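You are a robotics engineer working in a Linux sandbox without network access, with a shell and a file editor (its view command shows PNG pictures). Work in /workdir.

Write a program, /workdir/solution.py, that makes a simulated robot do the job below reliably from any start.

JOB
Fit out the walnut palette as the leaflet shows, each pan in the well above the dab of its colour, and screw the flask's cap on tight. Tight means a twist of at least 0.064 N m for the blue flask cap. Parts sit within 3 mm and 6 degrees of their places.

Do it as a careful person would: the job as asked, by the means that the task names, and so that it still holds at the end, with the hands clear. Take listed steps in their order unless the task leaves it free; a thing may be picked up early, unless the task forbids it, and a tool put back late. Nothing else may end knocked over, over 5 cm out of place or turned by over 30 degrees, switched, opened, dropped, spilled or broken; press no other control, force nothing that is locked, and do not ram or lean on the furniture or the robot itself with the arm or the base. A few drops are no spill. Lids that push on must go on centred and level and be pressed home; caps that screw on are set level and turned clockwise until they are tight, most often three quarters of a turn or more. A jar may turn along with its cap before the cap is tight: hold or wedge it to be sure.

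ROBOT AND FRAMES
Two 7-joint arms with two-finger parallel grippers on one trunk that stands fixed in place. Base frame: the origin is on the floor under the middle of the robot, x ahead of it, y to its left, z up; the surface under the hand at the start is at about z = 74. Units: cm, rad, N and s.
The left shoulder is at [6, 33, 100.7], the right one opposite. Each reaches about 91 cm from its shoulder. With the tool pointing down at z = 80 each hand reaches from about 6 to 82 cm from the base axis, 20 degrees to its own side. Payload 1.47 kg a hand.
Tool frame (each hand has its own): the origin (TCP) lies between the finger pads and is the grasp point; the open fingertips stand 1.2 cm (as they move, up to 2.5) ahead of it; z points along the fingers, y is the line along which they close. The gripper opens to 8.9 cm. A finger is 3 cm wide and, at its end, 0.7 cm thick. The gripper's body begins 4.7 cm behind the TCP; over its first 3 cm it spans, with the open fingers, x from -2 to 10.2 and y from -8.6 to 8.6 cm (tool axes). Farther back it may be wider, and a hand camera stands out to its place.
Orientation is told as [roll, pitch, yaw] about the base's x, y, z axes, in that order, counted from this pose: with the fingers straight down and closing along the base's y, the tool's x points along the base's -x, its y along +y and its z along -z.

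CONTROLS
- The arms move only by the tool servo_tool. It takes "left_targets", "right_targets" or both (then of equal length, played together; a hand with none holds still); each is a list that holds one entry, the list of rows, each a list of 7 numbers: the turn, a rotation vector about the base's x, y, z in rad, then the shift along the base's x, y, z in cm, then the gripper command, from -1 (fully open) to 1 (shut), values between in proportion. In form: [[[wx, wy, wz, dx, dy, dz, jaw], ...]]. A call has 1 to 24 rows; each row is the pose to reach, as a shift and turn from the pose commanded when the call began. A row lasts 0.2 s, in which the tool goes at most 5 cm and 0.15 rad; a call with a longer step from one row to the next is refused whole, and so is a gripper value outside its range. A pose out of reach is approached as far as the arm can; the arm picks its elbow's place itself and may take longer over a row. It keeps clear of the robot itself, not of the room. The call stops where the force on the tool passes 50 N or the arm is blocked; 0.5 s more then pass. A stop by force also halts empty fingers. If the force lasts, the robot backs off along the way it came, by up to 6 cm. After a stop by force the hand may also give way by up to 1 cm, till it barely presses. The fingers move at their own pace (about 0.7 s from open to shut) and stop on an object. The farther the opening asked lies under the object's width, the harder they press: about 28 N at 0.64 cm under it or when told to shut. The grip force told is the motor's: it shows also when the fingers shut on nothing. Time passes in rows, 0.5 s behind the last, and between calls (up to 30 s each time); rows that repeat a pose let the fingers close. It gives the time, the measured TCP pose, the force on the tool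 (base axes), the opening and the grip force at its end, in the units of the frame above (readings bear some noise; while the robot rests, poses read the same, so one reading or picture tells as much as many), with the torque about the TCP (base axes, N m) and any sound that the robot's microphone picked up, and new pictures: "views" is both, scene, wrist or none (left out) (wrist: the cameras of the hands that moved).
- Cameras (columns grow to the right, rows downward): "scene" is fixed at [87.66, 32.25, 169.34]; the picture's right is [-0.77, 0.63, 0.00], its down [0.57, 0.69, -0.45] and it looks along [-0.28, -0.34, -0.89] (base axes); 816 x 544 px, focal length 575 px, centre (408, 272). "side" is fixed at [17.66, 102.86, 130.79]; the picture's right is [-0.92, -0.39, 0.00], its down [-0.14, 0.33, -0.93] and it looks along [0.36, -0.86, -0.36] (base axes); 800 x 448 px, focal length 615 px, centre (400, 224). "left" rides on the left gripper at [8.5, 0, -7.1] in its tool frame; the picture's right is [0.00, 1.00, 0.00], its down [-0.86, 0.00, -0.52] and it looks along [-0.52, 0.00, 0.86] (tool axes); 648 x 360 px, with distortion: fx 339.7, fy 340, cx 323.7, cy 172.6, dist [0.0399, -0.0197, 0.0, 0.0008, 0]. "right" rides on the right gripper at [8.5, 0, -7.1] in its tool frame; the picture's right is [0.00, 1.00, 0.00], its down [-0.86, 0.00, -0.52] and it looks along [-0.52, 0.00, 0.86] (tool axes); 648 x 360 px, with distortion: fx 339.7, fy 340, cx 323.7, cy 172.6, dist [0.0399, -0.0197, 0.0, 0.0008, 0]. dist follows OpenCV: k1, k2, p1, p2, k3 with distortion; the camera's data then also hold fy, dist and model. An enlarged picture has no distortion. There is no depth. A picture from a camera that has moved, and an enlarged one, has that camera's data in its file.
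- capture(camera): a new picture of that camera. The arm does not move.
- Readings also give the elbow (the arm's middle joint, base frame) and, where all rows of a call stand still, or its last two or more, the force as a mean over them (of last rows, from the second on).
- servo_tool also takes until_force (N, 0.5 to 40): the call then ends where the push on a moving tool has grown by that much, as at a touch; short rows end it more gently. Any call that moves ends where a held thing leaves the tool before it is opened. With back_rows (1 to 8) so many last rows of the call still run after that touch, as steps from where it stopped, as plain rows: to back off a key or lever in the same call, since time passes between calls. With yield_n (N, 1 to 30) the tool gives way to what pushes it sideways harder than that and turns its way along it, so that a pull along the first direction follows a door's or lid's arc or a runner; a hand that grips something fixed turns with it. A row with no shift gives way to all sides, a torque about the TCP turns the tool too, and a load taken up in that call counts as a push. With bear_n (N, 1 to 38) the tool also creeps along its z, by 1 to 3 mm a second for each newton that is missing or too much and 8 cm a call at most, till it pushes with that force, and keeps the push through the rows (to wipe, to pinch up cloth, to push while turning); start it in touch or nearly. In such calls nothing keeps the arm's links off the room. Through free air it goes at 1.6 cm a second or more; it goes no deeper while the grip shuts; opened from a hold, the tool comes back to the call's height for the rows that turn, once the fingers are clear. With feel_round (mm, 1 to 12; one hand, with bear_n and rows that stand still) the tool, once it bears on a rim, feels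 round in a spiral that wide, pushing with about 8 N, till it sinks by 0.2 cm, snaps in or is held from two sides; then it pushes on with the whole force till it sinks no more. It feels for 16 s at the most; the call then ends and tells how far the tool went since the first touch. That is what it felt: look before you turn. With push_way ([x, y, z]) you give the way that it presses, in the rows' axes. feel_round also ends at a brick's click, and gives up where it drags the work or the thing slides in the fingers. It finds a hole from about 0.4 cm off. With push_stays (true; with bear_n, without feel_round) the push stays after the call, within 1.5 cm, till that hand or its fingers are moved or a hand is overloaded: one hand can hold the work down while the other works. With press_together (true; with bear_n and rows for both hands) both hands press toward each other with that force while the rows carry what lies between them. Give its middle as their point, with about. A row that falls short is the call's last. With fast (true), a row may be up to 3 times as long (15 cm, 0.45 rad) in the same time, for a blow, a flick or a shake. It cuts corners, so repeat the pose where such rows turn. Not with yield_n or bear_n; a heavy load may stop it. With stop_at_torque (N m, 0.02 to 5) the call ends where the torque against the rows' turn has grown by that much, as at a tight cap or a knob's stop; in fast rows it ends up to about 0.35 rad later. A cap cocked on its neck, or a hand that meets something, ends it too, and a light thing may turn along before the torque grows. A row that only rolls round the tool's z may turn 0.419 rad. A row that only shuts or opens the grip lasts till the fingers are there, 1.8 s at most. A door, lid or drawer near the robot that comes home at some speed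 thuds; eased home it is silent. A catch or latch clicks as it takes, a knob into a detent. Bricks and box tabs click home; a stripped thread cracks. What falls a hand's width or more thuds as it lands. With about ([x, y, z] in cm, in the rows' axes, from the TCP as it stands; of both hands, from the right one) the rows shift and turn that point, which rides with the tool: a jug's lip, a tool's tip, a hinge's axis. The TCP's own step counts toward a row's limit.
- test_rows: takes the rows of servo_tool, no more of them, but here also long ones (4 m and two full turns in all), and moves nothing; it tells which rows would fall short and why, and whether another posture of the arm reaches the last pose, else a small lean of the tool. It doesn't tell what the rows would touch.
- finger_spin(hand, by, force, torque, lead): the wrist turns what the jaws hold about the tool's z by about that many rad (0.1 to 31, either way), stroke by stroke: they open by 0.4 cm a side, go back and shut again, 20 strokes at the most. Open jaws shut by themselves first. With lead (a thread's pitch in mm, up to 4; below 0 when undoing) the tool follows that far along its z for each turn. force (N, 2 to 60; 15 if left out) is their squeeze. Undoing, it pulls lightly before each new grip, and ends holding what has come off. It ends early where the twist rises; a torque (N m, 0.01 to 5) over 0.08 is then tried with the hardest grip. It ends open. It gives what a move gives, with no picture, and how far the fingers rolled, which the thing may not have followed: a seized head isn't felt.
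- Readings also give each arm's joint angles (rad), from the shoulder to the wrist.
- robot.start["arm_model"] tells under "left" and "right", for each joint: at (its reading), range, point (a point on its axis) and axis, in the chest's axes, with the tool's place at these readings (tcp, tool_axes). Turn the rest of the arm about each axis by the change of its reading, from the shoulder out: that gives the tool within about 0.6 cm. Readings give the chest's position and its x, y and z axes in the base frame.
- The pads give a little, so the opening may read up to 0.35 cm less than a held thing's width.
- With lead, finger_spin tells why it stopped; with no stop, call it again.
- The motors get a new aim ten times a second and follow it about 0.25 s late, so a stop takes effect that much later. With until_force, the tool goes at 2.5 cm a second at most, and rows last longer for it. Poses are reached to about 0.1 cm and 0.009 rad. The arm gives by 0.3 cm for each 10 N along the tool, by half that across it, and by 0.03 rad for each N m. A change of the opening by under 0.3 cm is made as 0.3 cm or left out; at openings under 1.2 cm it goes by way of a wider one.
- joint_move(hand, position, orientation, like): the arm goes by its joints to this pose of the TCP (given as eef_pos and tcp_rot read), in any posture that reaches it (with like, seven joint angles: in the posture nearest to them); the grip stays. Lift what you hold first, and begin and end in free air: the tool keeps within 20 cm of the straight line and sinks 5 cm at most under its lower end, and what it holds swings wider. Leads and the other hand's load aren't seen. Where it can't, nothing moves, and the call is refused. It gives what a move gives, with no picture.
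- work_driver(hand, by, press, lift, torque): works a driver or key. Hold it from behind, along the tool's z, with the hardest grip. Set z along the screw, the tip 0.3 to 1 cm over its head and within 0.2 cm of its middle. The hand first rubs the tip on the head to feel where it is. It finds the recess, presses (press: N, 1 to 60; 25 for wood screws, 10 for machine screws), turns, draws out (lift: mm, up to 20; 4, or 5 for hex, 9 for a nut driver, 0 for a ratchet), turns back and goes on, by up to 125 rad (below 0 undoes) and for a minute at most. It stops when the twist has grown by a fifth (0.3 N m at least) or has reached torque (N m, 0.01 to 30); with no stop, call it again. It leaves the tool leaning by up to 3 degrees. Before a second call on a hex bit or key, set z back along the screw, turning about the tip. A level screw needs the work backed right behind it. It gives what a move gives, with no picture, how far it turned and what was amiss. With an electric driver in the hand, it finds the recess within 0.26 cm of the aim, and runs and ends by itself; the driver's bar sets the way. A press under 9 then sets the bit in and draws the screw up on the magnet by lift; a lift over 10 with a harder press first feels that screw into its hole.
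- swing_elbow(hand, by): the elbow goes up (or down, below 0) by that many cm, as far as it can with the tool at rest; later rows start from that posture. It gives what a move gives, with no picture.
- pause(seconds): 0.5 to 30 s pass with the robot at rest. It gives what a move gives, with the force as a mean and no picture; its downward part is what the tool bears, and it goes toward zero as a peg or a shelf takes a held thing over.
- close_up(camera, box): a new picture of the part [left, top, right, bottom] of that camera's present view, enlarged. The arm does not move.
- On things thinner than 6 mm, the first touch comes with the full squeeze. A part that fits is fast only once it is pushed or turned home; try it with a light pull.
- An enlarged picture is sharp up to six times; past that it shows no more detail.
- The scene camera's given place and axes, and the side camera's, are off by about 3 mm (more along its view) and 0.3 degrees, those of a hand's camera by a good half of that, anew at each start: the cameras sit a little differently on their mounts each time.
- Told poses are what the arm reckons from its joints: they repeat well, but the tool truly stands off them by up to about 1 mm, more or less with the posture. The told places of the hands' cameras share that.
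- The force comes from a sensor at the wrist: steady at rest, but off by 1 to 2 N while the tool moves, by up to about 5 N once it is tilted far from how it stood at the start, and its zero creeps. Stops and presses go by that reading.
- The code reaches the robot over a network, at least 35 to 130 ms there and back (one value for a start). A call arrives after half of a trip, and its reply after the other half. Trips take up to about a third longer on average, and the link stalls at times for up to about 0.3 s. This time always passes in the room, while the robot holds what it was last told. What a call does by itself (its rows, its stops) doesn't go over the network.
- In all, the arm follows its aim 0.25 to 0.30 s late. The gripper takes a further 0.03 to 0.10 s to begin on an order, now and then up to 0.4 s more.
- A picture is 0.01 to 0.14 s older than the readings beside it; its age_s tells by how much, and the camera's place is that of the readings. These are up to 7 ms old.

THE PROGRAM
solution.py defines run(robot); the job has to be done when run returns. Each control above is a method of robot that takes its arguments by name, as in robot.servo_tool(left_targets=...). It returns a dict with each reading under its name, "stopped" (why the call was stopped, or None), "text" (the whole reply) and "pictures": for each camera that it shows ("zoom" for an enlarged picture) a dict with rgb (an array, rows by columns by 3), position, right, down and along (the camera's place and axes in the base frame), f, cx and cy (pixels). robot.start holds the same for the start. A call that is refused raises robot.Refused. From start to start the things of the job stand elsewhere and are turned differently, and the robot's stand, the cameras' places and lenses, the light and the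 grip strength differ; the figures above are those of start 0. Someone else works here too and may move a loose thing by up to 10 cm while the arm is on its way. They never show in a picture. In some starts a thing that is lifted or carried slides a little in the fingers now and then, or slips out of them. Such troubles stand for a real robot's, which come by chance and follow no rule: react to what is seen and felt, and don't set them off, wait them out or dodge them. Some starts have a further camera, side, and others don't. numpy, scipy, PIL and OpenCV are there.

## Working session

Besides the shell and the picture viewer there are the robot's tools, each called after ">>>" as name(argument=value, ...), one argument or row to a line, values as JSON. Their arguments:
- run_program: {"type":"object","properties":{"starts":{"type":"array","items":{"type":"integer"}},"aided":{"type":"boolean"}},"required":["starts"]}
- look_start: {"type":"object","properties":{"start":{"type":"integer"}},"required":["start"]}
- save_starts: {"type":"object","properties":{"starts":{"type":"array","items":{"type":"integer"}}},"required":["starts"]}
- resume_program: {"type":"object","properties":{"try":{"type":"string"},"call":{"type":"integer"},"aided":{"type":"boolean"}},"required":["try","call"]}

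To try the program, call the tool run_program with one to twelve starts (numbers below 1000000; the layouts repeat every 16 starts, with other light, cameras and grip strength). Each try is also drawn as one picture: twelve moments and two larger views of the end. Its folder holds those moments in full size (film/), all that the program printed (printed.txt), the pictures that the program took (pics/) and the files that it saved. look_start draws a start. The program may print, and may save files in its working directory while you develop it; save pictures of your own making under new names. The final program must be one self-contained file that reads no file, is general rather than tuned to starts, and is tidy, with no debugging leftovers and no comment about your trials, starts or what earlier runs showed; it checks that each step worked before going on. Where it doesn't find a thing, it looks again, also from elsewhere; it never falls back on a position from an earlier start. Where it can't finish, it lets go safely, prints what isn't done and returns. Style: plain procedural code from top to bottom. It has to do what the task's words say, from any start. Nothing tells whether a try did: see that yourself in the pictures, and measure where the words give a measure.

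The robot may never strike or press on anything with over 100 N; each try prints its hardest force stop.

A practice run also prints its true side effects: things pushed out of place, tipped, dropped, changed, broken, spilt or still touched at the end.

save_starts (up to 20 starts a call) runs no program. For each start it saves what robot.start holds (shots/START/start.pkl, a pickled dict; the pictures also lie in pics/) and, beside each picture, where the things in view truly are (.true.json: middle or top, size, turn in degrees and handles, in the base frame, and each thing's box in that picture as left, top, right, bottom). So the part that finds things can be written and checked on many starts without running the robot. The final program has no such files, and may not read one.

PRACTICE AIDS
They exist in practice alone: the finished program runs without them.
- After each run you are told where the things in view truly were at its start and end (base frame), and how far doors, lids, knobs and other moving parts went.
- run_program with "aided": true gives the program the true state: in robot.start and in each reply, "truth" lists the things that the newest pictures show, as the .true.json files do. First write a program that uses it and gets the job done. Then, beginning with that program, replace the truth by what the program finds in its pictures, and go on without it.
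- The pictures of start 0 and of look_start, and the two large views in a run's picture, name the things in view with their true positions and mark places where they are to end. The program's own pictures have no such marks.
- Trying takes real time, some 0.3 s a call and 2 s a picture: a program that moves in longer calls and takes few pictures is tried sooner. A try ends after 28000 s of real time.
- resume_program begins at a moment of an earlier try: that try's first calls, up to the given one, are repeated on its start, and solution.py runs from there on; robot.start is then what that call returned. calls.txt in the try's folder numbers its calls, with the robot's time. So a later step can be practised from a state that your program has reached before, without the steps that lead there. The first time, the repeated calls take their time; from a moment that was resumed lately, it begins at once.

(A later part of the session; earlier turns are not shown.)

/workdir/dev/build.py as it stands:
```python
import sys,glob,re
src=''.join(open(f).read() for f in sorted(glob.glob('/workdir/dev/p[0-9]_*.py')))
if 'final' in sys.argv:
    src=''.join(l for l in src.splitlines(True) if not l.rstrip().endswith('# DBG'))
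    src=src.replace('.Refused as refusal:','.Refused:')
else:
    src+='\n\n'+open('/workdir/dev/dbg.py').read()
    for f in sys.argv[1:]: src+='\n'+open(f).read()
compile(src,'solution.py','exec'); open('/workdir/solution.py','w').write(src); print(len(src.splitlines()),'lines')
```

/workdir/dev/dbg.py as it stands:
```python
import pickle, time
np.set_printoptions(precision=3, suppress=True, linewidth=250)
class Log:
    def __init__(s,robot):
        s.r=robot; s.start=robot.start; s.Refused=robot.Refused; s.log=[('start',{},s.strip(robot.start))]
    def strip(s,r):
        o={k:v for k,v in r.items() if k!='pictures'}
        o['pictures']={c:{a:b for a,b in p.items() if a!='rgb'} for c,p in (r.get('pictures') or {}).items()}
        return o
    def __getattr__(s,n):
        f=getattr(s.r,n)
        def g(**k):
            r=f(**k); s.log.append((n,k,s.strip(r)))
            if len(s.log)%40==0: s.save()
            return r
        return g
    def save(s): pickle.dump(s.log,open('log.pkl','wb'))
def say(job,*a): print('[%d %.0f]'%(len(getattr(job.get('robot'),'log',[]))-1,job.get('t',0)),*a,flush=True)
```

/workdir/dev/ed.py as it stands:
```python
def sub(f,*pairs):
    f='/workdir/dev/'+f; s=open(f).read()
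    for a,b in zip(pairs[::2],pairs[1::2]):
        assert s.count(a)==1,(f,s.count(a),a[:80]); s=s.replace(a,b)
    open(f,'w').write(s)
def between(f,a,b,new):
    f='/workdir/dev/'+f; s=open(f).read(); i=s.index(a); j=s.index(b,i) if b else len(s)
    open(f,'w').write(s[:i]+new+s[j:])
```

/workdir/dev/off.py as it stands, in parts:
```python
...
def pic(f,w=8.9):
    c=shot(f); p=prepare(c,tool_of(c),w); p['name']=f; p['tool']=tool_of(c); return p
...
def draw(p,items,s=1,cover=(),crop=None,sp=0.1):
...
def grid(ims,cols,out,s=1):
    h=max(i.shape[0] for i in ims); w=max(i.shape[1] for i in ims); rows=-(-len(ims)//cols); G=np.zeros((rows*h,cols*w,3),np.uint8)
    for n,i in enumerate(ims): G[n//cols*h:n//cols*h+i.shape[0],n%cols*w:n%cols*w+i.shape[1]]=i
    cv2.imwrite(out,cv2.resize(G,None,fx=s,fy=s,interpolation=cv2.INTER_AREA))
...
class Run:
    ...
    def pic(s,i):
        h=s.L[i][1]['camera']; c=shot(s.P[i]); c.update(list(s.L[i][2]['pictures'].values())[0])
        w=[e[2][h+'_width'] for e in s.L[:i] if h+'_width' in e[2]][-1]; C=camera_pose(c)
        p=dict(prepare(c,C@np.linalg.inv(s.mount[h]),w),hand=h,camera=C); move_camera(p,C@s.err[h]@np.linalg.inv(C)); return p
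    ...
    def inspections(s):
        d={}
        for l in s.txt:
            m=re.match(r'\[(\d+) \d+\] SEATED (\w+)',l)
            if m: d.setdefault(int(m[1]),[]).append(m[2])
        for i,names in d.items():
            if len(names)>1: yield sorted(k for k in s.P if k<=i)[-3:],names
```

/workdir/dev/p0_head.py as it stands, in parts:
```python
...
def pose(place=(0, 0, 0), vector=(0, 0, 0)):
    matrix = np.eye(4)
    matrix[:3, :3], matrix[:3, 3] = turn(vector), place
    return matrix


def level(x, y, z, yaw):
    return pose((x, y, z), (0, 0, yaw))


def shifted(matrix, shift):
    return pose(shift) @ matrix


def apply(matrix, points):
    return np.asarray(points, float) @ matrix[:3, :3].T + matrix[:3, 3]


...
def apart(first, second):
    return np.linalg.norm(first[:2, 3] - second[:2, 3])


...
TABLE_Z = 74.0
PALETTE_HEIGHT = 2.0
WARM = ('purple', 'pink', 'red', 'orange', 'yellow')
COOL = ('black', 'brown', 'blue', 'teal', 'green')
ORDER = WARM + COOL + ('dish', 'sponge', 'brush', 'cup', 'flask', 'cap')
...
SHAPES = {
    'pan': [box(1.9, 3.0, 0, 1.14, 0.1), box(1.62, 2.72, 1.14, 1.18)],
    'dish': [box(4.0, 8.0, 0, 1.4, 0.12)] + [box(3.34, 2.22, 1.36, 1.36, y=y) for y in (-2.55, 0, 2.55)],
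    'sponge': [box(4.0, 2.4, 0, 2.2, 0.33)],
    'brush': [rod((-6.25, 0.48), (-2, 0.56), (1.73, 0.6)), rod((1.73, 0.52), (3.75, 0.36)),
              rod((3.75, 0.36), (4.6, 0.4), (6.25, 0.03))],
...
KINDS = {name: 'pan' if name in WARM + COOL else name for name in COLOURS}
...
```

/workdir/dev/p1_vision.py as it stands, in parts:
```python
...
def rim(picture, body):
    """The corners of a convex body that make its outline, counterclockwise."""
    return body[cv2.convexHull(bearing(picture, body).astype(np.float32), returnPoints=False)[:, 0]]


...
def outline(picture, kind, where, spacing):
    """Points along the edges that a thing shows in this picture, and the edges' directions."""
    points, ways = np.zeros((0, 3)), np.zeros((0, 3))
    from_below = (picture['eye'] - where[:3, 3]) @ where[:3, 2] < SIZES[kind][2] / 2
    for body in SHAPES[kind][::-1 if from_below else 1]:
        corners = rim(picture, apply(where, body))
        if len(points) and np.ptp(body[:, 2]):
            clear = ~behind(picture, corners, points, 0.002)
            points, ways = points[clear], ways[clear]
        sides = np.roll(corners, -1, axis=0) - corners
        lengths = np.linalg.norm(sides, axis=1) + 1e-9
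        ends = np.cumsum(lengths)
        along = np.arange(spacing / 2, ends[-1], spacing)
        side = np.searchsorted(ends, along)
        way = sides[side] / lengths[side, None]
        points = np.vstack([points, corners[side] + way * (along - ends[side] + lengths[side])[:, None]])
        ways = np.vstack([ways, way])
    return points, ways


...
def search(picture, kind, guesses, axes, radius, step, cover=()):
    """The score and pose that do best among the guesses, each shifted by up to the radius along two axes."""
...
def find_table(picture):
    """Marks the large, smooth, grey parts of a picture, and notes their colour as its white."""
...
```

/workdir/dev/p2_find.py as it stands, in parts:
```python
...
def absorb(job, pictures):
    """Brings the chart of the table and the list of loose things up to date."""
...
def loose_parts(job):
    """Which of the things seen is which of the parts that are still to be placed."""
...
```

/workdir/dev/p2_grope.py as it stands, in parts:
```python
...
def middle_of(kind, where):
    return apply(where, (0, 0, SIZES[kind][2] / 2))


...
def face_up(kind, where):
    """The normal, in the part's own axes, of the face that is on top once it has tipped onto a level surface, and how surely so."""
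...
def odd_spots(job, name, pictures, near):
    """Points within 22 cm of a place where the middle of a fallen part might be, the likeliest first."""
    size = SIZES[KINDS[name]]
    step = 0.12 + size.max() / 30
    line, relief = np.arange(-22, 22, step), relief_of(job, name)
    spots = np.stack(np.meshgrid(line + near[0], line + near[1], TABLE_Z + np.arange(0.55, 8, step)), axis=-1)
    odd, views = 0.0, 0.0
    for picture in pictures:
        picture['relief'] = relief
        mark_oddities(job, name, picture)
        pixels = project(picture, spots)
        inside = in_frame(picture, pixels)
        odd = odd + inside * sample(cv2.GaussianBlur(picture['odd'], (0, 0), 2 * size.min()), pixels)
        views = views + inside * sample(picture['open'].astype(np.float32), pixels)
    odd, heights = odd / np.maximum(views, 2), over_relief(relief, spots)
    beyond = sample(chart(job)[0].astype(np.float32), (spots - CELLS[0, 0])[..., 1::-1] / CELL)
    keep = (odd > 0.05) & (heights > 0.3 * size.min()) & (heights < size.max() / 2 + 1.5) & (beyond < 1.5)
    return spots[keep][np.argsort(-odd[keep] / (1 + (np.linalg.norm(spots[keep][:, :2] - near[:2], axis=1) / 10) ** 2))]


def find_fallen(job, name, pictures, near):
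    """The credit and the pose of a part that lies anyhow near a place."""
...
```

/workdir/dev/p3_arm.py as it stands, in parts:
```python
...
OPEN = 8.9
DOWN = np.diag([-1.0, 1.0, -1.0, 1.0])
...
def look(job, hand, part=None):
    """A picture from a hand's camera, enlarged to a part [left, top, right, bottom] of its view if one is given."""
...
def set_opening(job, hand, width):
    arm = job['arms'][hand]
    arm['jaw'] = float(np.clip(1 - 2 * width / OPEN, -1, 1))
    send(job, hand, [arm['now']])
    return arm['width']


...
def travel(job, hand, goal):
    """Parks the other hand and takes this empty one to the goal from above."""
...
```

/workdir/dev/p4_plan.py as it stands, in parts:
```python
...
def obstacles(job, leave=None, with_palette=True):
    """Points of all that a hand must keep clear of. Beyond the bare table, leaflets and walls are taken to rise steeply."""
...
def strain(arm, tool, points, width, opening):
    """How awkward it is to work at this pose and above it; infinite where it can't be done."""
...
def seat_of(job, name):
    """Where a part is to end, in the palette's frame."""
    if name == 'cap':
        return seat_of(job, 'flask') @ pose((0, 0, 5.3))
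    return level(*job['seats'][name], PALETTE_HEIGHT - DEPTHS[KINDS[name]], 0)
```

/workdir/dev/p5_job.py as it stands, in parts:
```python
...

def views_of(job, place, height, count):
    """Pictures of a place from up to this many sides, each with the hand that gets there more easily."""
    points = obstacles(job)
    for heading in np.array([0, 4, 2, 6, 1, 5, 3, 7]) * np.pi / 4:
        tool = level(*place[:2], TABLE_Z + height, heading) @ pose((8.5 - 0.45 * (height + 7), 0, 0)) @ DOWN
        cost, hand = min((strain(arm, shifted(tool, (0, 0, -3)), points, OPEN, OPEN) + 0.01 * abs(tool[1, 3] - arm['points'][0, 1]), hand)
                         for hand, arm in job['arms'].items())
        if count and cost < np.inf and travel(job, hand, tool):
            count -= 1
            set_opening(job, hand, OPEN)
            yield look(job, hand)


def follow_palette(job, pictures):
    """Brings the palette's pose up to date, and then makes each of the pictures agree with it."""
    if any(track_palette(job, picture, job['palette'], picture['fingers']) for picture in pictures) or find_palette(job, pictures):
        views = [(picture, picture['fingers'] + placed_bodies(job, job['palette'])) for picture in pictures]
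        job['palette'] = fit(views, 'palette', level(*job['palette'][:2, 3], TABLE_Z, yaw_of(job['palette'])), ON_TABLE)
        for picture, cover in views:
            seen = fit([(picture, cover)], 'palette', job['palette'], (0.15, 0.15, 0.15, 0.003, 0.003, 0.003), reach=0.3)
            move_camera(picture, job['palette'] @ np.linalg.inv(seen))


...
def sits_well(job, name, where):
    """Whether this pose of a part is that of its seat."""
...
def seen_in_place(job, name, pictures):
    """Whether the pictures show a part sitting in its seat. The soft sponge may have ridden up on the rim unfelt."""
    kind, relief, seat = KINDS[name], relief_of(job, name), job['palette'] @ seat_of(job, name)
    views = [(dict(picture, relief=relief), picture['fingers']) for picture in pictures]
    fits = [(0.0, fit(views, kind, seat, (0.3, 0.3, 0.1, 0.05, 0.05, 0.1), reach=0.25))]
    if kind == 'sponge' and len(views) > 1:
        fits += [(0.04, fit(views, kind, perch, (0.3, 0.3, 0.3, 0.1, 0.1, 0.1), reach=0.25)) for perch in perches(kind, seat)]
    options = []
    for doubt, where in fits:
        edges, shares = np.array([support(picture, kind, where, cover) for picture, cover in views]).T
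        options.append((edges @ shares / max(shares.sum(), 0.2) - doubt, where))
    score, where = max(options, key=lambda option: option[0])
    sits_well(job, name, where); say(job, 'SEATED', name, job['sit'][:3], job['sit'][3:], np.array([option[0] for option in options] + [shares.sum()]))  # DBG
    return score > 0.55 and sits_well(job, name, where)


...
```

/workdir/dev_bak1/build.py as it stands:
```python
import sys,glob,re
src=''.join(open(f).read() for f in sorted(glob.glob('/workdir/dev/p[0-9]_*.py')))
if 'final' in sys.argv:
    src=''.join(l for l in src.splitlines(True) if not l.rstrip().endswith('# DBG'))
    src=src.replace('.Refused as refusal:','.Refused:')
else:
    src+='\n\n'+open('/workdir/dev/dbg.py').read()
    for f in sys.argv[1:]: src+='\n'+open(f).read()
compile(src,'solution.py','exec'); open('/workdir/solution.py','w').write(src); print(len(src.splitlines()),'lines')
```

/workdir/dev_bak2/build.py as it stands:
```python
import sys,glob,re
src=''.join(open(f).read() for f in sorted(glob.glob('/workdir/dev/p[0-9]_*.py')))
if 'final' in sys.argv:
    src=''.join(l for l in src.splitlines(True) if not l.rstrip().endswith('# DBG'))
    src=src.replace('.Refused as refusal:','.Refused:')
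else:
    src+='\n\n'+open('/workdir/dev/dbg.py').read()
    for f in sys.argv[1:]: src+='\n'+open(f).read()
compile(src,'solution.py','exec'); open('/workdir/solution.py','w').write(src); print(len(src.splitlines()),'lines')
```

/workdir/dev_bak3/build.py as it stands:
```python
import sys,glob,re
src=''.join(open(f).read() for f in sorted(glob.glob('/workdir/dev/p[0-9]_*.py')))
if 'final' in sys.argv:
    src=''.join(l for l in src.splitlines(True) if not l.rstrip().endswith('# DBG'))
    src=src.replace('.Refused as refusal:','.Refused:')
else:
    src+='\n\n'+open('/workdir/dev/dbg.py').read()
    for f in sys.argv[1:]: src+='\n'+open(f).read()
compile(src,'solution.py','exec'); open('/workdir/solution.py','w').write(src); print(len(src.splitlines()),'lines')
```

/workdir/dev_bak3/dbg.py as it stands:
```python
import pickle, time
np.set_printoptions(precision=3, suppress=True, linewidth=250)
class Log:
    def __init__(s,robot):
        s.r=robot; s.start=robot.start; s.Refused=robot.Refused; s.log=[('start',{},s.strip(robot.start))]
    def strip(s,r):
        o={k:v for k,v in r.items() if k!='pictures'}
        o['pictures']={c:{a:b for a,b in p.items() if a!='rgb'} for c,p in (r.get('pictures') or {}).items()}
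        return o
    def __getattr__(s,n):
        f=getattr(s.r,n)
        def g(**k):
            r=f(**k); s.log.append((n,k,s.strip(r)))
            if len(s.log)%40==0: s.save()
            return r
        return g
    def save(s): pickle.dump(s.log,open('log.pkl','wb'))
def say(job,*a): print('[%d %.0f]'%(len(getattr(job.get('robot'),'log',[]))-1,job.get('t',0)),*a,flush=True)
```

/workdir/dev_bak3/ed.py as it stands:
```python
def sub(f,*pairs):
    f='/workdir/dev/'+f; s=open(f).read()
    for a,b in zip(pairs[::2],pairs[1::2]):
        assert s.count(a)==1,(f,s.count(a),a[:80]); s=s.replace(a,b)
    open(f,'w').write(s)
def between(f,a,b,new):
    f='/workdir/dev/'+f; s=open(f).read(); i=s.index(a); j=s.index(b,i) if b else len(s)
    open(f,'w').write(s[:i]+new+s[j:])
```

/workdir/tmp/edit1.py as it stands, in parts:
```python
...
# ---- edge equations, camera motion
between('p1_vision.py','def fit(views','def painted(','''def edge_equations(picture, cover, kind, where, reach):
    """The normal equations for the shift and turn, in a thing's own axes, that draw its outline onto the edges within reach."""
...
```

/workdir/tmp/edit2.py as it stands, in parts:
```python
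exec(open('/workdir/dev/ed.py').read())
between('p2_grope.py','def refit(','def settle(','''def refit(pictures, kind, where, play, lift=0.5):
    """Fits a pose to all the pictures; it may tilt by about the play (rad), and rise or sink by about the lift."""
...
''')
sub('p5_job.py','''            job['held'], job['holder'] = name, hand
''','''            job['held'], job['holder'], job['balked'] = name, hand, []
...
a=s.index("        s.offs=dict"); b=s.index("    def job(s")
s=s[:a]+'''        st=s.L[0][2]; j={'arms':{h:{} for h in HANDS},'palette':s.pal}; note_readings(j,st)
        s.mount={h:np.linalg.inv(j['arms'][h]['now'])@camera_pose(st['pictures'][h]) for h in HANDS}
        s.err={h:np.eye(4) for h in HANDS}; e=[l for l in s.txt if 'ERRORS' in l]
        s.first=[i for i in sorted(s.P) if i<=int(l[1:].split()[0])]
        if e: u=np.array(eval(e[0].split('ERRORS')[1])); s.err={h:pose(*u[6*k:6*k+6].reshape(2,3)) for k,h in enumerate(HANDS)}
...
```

```bash
cd /workdir && cat > tmp/e2.py <<'E'
exec(open('/workdir/dev/off.py').read())
import copy
cv2.setNumThreads(1)
def say(*a): pass
def short(t): return t['name'].split()[0] if 'pan' in t['name'] else t['name'].split()[-1]
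def events(R,only=None,limit=99):
    base=R.job(); ps=[R.pic(i) for i in R.first]; absorb(base,ps); del ps
    placed=[]; redo=set(); pal=R.pal; cnt={}
    for l in R.txt:
        w=l.split()
        if len(w)<4: continue
        if w[2]=='SEATED' and w[3] not in placed and w[3] not in redo: placed.append(w[3])
        if w[2]=='REDO': redo.add(w[3])
        if w[2]=='closed' : pass
        if w[2]=='PLAN' and w[3] in placed: placed.remove(w[3]); redo.discard(w[3])
        if w[2]=='FALLEN' and (not only or KINDS[w[3]] in only):
            i=int(w[0][1:]); name=w[3]; n=int(w[4]); cnt[name]=cnt.get(name,0)+1
            if cnt[name]>limit: continue
            job=copy.deepcopy(base); job['palette']=pal
            for m in placed:
                if m!=name: job['placed'][m]=seat_of(job,m)
            job['felt']=set(placed)-{'sponge','brush'}
            job['things']=[t for t in job['things'] if not any(t is v for k,v in loose_parts(base).items() if k in placed)]
            ps=[R.pic(k) for k in sorted(k for k in R.P if k<=i)[-n:]]
            near=np.array([float(v) for v in re.search(r'from \[(.*?)\]',l)[1].split()])
            tr=[t for k in sorted(k for k in R.P if k<=i)[-n:] for t in R.L[k][2].get('truth') or [] if short(t)==name]
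            yield job,name,ps,near,(tr[-1] if tr else None),l
if 'e2' in sys.argv[0]:
  for r in sys.argv[1].split(','):
    R=Run(r)
    for job,name,ps,near,t,l in events(R,sys.argv[2].split(',') if len(sys.argv)>2 else None,7):
        t0=time.process_time(); absorb(job,ps); follow_palette(job,ps); c,W=find_fallen(job,name,ps,near); kind=KINDS[name]
        def desc(c,W): return '%.2f/%d/%s'%(c,np.degrees(np.arccos(np.clip(W[2,2],-1,1))),'%.2f'%np.linalg.norm(middle_of(kind,W)-t['centre']) if t else '-')
        print(r[4:],l.split()[0],name,'%.0fs'%(time.process_time()-t0),'old',l.split()[6],'true',t and (t.get('tilt'),t['centre'][2]),'->',desc(c,W),'SITS' if sits_well(job,name,W) else '','|',' '.join([desc(c,V) for i,c,V in job['all'] if abs(face_up(kind,V)[0][2])!=abs(face_up(kind,W)[0][2]) or apart(V,W)>3][:2]),flush=True)
E
(python3 tmp/e2.py 015_start3 sponge,flask > tmp/e2a.txt 2>&1 &) ; timeout 570 python3 tmp/e2.py 015_start5,015_start11 sponge,flask,pan > tmp/e2b.txt 2>&1; cat tmp/e2a.txt tmp/e2b.txt
```

```text
start3 [450 sponge 9s old 1.05 true (0, 75.1) -> 1.07/0/0.08  | 1.00/90/0.12 1.00/90/0.12
start3 [579 sponge 2s old 0.96 true (0, 76.3) -> 1.00/11/0.29  | 
start3 [614 sponge 6s old 0.95 true (0, 75.1) -> 1.08/1/0.12  | 1.00/89/0.13 1.00/89/0.13
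start3 [650 sponge 6s old 0.92 true (90, 75.2) -> 1.03/89/0.15  | 0.99/179/0.16 0.99/179/0.15
start3 [684 sponge 6s old 0.95 true (0, 75.1) -> 1.08/0/0.15  | 0.99/90/0.15 0.99/90/0.15
start3 [720 sponge 6s old 0.94 true (90, 75.2) -> 1.00/89/0.11  | 0.99/179/0.19 0.98/0/0.19
start3 [755 sponge 6s old 0.96 true (180, 75.1) -> 1.06/0/0.14  | 0.97/90/0.12 0.97/90/0.12
start3 [889 flask 9s old 0.83 true (90, 75.2) -> 0.84/90/0.06  | 0.51/166/17.39 0.46/89/0.12
start3 [923 flask 7s old 0.94 true (0, 77.2) -> 0.96/0/0.09  | 0.09/89/0.98 0.09/89/0.97
start3 [1261 flask 2s old 0.53 true (0, 77.8) -> 1.00/0/0.10 SITS | 
start3 [1282 flask 2s old 0.76 true (0, 77.8) -> 0.92/0/0.11 SITS | 0.12/154/0.39 -0.19/90/0.53
start3 [1298 flask 2s old 0.64 true (0, 77.8) -> 0.98/0/0.07 SITS | 
start5 [67 purple 10s old 0.90 true (0, 74.6) -> 1.00/0/0.19  | 0.35/90/0.39 0.31/86/0.30
start5 [376 sponge 22s old 0.72 true (0, 77.9) -> 0.84/0/0.15  | 0.77/89/0.23 0.77/89/0.23
start5 [410 sponge 7s old 1.03 true (0, 75.1) -> 1.07/0/0.13  | 0.98/90/0.13 0.98/90/0.13
start5 [543 sponge 2s old 0.84 true (0, 76.3) -> 0.96/0/0.19 SITS | 
start5 [578 sponge 5s old 0.99 true (90, 75.2) -> 1.04/89/0.12  | 0.97/179/0.20 0.96/0/0.20
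start5 [612 sponge 5s old 0.99 true (0, 75.1) -> 1.09/0/0.12  | 0.99/89/0.11 0.99/89/0.11
start5 [695 flask 6s old 0.91 true (90, 76.2) -> 0.92/90/0.10  | 0.75/89/1.15 0.75/90/1.14
start5 [729 flask 7s old 0.87 true (0, 77.2) -> 0.85/0/0.10  | 0.42/95/1.15 0.39/89/1.19
start5 [787 black 3s old 0.88 true (0, 76.2) -> 1.05/1/0.29 SITS | 
start5 [811 brown 3s old 0.83 true (0, 76.2) -> 1.03/0/0.17 SITS | 
start5 [845 brown 6s old 0.95 true (0, 74.6) -> 0.96/2/0.28  | 0.47/90/0.36 0.47/89/0.45
start5 [958 brown 6s old 0.95 true (0, 74.6) -> 0.95/0/0.17  | 0.52/90/0.49 0.50/90/0.36
start5 [1024 sponge 2s old 0.85 true (0, 76.3) -> 0.95/0/0.17 SITS | 
start5 [1059 sponge 5s old 0.98 true (90, 75.2) -> 1.03/89/0.16  | 0.99/1/0.11 0.95/177/0.11
start5 [1137 flask 2s old 0.35 true (0, 77.8) -> 0.94/0/0.18 SITS | 
start5 [1157 flask 3s old 0.46 true (0, 77.8) -> 1.05/0/0.14 SITS | 
start5 [1177 flask 40s old 0.38 true (0, 77.8) -> 0.47/163/51.84  | 0.35/89/50.12 0.33/90/43.59
start5 [1198 flask 3s old 0.43 true (0, 77.8) -> 0.94/0/0.15 SITS | 
start5 [1219 flask 3s old 0.31 true (0, 77.8) -> 0.92/0/0.19 SITS | 
start11 [285 green 8s old 0.98 true (0, 74.6) -> 0.99/4/0.25  | 0.39/90/0.43 0.36/89/0.40
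start11 [600 flask 6s old 0.33 true (90, 75.2) -> 0.88/89/0.10  | 0.40/89/0.13 0.40/89/0.13
start11 [620 flask 6s old 0.81 true (90, 75.2) -> 0.91/90/0.10  | 0.39/89/0.12 0.18/14/2.77
start11 [640 flask 6s old 0.80 true (90, 75.2) -> 0.85/89/0.03  | 0.38/89/0.05 0.03/179/1.44
start11 [673 flask 6s old 0.91 true (0, 77.2) -> 0.93/0/0.15  | 0.25/89/2.63 0.23/90/1.12
start11 [875 flask 2s old 0.41 true (0, 77.8) -> 1.00/0/0.14 SITS | 
start11 [895 flask 2s old 0.57 true (0, 77.8) -> 0.87/0/0.11 SITS | 
start11 [924 flask 34s old 0.56 true (0, 77.8) -> 0.83/0/0.11 SITS | 0.51/162/24.75 0.40/179/26.31
```

```bash
cd /workdir && cat > tmp/e3.py <<'E'
exec(open('/workdir/tmp/e2.py').read())
R=Run('015_start3')
for job,name,ps,near,t,l in events(R,['sponge'],20):
    if l.split()[0] not in ('[579','[979'): continue
    absorb(job,ps); follow_palette(job,ps); c,W=find_fallen(job,name,ps,near); kind=KINDS[name]
    print(l.split()[0],t['centre'],t.get('tilt'))
    for i,c,V in job['all'][:8]: print('  %.3f'%c,sits_well(job,name,V),job['sit'])
    seat=job['palette']@seat_of(job,name)
    print(seen_in_place(job,name,ps))
    grid([np.vstack([draw(p,[(kind,X)],3,p['fingers'],crop=(middle_of(kind,W),130,110),sp=0.15) for X in (W,seat)]) for p in ps],4,'tmp/o.png')
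    break
E
timeout 500 python3 tmp/e3.py
```

```text
[579 [70.4, 0.8, 76.3] 0
  0.996 False [ 0.11  -0.063  0.194 -0.029  0.197  0.014]
  0.856 True [ 0.069 -0.048 -0.019 -0.001 -0.001  0.017]
  0.852 True [ 0.06  -0.048 -0.006 -0.001 -0.001  0.018]
  0.851 True [ 0.046 -0.047 -0.001 -0.     0.     0.017]
  0.663 False [ 0.066 -0.045 -0.009 -0.032  3.14  -0.001]
  0.600 False [ 0.306 -0.058  0.043  0.023 -2.965  0.028]
  0.503 False [ 0.24  -0.044 -0.132 -0.027  3.141 -0.001]
False
```

View /workdir/tmp/o.png

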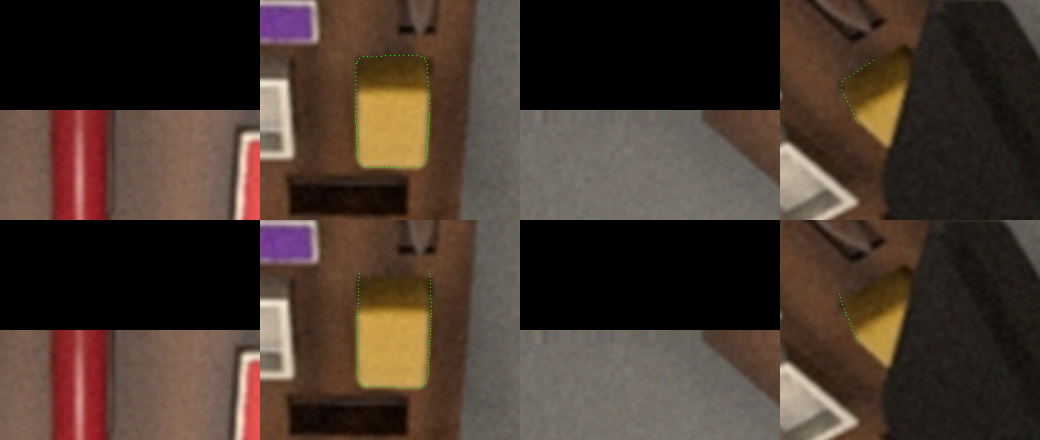

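```bash
cd /workdir && cat > tmp/edit3.py <<'E'
exec(open('/workdir/dev/ed.py').read())
sub('p1_vision.py','''    for body in SHAPES[kind][::-1 if from_below else 1]:
        corners = rim(picture, apply(where, body))
''','''    # What has sunk into its pocket shows down to the palette's top only.
    floor = TABLE_Z + PALETTE_HEIGHT if 'seat' in picture and apart(where, picture['seat']) < 0.8 else 0
    for body in SHAPES[kind][::-1 if from_below else 1]:
        corners = rim(picture, np.maximum(apply(where, body), (-np.inf, -np.inf, floor)))
''')
sub('p2_grope.py',"        picture['relief'] = relief\n","        picture.update(relief=relief, seat=job['palette'] @ seat_of(job, name))\n")
sub('p5_job.py',"dict(picture, relief=relief), picture['fingers'])","dict(picture, relief=relief, seat=seat), picture['fingers'])")
between('p5_job.py','def views_of(','def follow_palette(','''def views_of(job, place, height, count):
    """Pictures of a place from up to this many sides, each with the hand that gets there more easily."""
    points = obstacles(job)
    for heading in np.array([0, 4, 2, 6, 1, 5, 3, 7]) * np.pi / 4:
        ideal, options = level(*place[:2], TABLE_Z + height, heading) @ pose((8.5 - 0.45 * (height + 7), 0, 0)) @ DOWN, []
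        for (hand, arm), (x, y) in itertools.product(job['arms'].items(), ((0, 0), (-3.5, 0), (-7, 0), (5, 0), (0, 6), (0, -6))):
            cost = strain(arm, shifted(ideal, (x, y, -3)), points, OPEN, OPEN) + 0.01 * abs(place[1] - arm['points'][0, 1])
            options.append((cost + 0.2 * np.hypot(x, y), hand, x, y))
        cost, hand, x, y = min(options)
        if cost < np.inf and travel(job, hand, shifted(ideal, (x, y, 0))):
            set_opening(job, hand, OPEN)
            yield look(job, hand)
            count -= 1
            if not count:
                return


''')
E
python3 tmp/edit3.py && cat > tmp/e4.py <<'E'
exec(open('/workdir/dev/off.py').read())
cv2.setNumThreads(1)
OUT=[]
def say(job,*a): OUT.append(a)
for r in sys.argv[1:]:
    R=Run(r)
    for calls,names in list(R.inspections()):
        if 'sponge' not in names: continue
        tr=[t for k in calls for t in R.L[k][2].get('truth') or [] if 'sponge' in t['name']]
        ps=[R.pic(i) for i in calls]; job=R.job(names); [find_table(p) for p in ps]; follow_palette(job,ps)
        OUT.clear(); ok={n:seen_in_place(job,n,ps) for n in names}; D={a[1]:a for a in OUT}
        print(r,calls[-1],tr and (tr[-1]['centre'][2],tr[-1].get('tilt')),'BAD',[n for n in ok if not ok[n]],'pans min %.2f'%min(D[n][4][0] for n in WARM+COOL if n in D),' '.join('%s %.2f'%(n[:3],D[n][4][0]) for n in ORDER[10:] if n in D),'perch %.2f'%(max(D['sponge'][4][1:5])+0.04-D['sponge'][4][0]),'max shift %.2f ang %.3f'%(max(np.linalg.norm(a[2]) for a in D.values()),max(np.linalg.norm(a[3]) for a in D.values())),flush=True)
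E
(timeout 560 python3 tmp/e4.py 014_start1 014_start13 014_start4 014_start7 015_start0 > tmp/e4a.txt 2>&1 &); timeout 560 python3 tmp/e4.py 015_start2 015_start3 015_start5 015_start11 > tmp/e4b.txt 2>&1; sleep 15; cat tmp/e4a.txt tmp/e4b.txt; timeout 200 python3 tmp/e3.py
```

```text
014_start1 513 (76.3, 0) BAD [] pans min 0.66 dis 0.80 spo 0.87 bru 0.81 cup 0.74 fla 0.79 cap 0.96 perch -0.00 max shift 0.13 ang 0.032
014_start13 509 (76.3, 0) BAD [] pans min 0.68 dis 0.78 spo 0.87 bru 0.81 cup 0.79 fla 0.72 cap 0.97 perch -0.01 max shift 0.19 ang 0.022
014_start4 440 (76.3, 0) BAD [] pans min 0.74 dis 0.88 spo 0.86 bru 0.84 cup 0.78 fla 0.88 cap 0.97 perch -0.02 max shift 0.10 ang 0.029
014_start7 406 (76.7, 14) BAD ['sponge'] pans min 0.73 dis 0.88 spo 0.79 perch 0.10 max shift 0.39 ang 0.208
014_start7 574 (76.7, 14) BAD ['sponge'] pans min 0.73 dis 0.88 spo 0.80 bru 0.83 cup 0.82 perch 0.10 max shift 0.38 ang 0.209
014_start7 636 (76.7, 14) BAD ['sponge'] pans min 0.74 dis 0.88 spo 0.80 bru 0.82 cup 0.81 fla 0.83 cap 0.97 perch 0.10 max shift 0.38 ang 0.219
015_start0 555 (76.3, 0) BAD [] pans min 0.73 dis 0.90 spo 0.88 perch -0.02 max shift 0.12 ang 0.025
015_start0 662 (76.3, 0) BAD [] pans min 0.73 dis 0.90 spo 0.87 bru 0.83 perch -0.02 max shift 0.11 ang 0.027
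015_start0 797 (76.3, 0) BAD [] pans min 0.74 dis 0.89 spo 0.87 bru 0.83 cup 0.79 fla 0.83 perch -0.04 max shift 0.11 ang 0.043
015_start0 967 (76.3, 0) BAD [] pans min 0.72 dis 0.89 spo 0.87 bru 0.83 cup 0.78 fla 0.89 cap 0.96 perch -0.03 max shift 0.14 ang 0.033
015_start2 486 (76.3, 0) BAD [] pans min 0.70 dis 0.88 spo 0.87 perch -0.02 max shift 0.13 ang 0.015
015_start2 602 (76.3, 0) BAD [] pans min 0.71 dis 0.87 spo 0.87 bru 0.83 cup 0.60 perch -0.02 max shift 0.13 ang 0.027
015_start2 703 (76.3, 0) BAD [] pans min 0.71 dis 0.86 spo 0.87 bru 0.81 cup 0.60 fla 0.77 perch -0.02 max shift 0.14 ang 0.026
015_start2 902 (76.3, 0) BAD [] pans min 0.72 dis 0.86 spo 0.88 bru 0.82 cup 0.61 fla 0.84 cap 0.95 perch -0.02 max shift 0.12 ang 0.027
015_start3 486 (76.3, 0) BAD [] pans min 0.76 dis 0.91 spo 0.89 perch -0.03 max shift 0.12 ang 0.020
015_start3 560 (76.3, 0) BAD [] pans min 0.77 dis 0.91 spo 0.88 bru 0.76 perch -0.02 max shift 0.12 ang 0.021
015_start3 960 (76.3, 0) BAD [] pans min 0.76 dis 0.90 spo 0.87 bru 0.74 cup 0.73 fla 0.81 perch -0.02 max shift 0.13 ang 0.030
015_start3 1448 (76.3, 180) BAD [] pans min 0.77 dis 0.90 spo 0.89 bru 0.76 cup 0.73 fla 0.79 cap 0.94 perch -0.02 max shift 0.13 ang 0.025
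015_start5 449 (76.3, 0) BAD [] pans min 0.75 dis 0.82 spo 0.90 perch -0.04 max shift 0.17 ang 0.018
015_start5 522 (76.3, 0) BAD [] pans min 0.75 dis 0.82 spo 0.89 bru 0.74 perch -0.04 max shift 0.17 ang 0.020
015_start5 766 (76.3, 0) BAD [] pans min 0.75 dis 0.81 spo 0.88 bru 0.74 cup 0.79 fla 0.69 perch -0.03 max shift 0.17 ang 0.019
015_start11 468 (76.3, 0) BAD [] pans min 0.77 dis 0.87 spo 0.88 perch -0.04 max shift 0.11 ang 0.019
015_start11 539 (76.3, 0) BAD [] pans min 0.79 dis 0.87 spo 0.89 bru 0.79 perch -0.05 max shift 0.11 ang 0.020
015_start11 710 (76.3, 0) BAD [] pans min 0.78 dis 0.88 spo 0.89 bru 0.79 cup 0.80 fla 0.77 perch -0.05 max shift 0.11 ang 0.023
015_start11 854 (76.3, 0) BAD [] pans min 0.76 dis 0.88 spo 0.88 bru 0.80 cup 0.80 fla 0.69 cap 0.96 perch -0.03 max shift 0.12 ang 0.032
[579 [70.4, 0.8, 76.3] 0
  1.039 True [ 0.012 -0.045 -0.001 -0.    -0.     0.015]
  1.037 True [ 0.106 -0.043 -0.065 -0.001 -0.001  0.018]
  0.868 False [ 0.125 -0.063  0.064 -0.03   0.125  0.015]
  0.821 False [-0.041 -0.044  0.42  -0.047  3.14  -0.001]
  0.817 False [-0.044 -0.045  0.455 -0.001 -0.001  0.03 ]
  0.651 False [ 0.255 -0.045 -0.142 -0.025  3.141 -0.001]
  0.557 False [ 0.32  -0.054  0.005  0.023 -2.984  0.02 ]
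True
```

```bash
cd /workdir && python3 dev/build.py
```

```text
1695 lines
```

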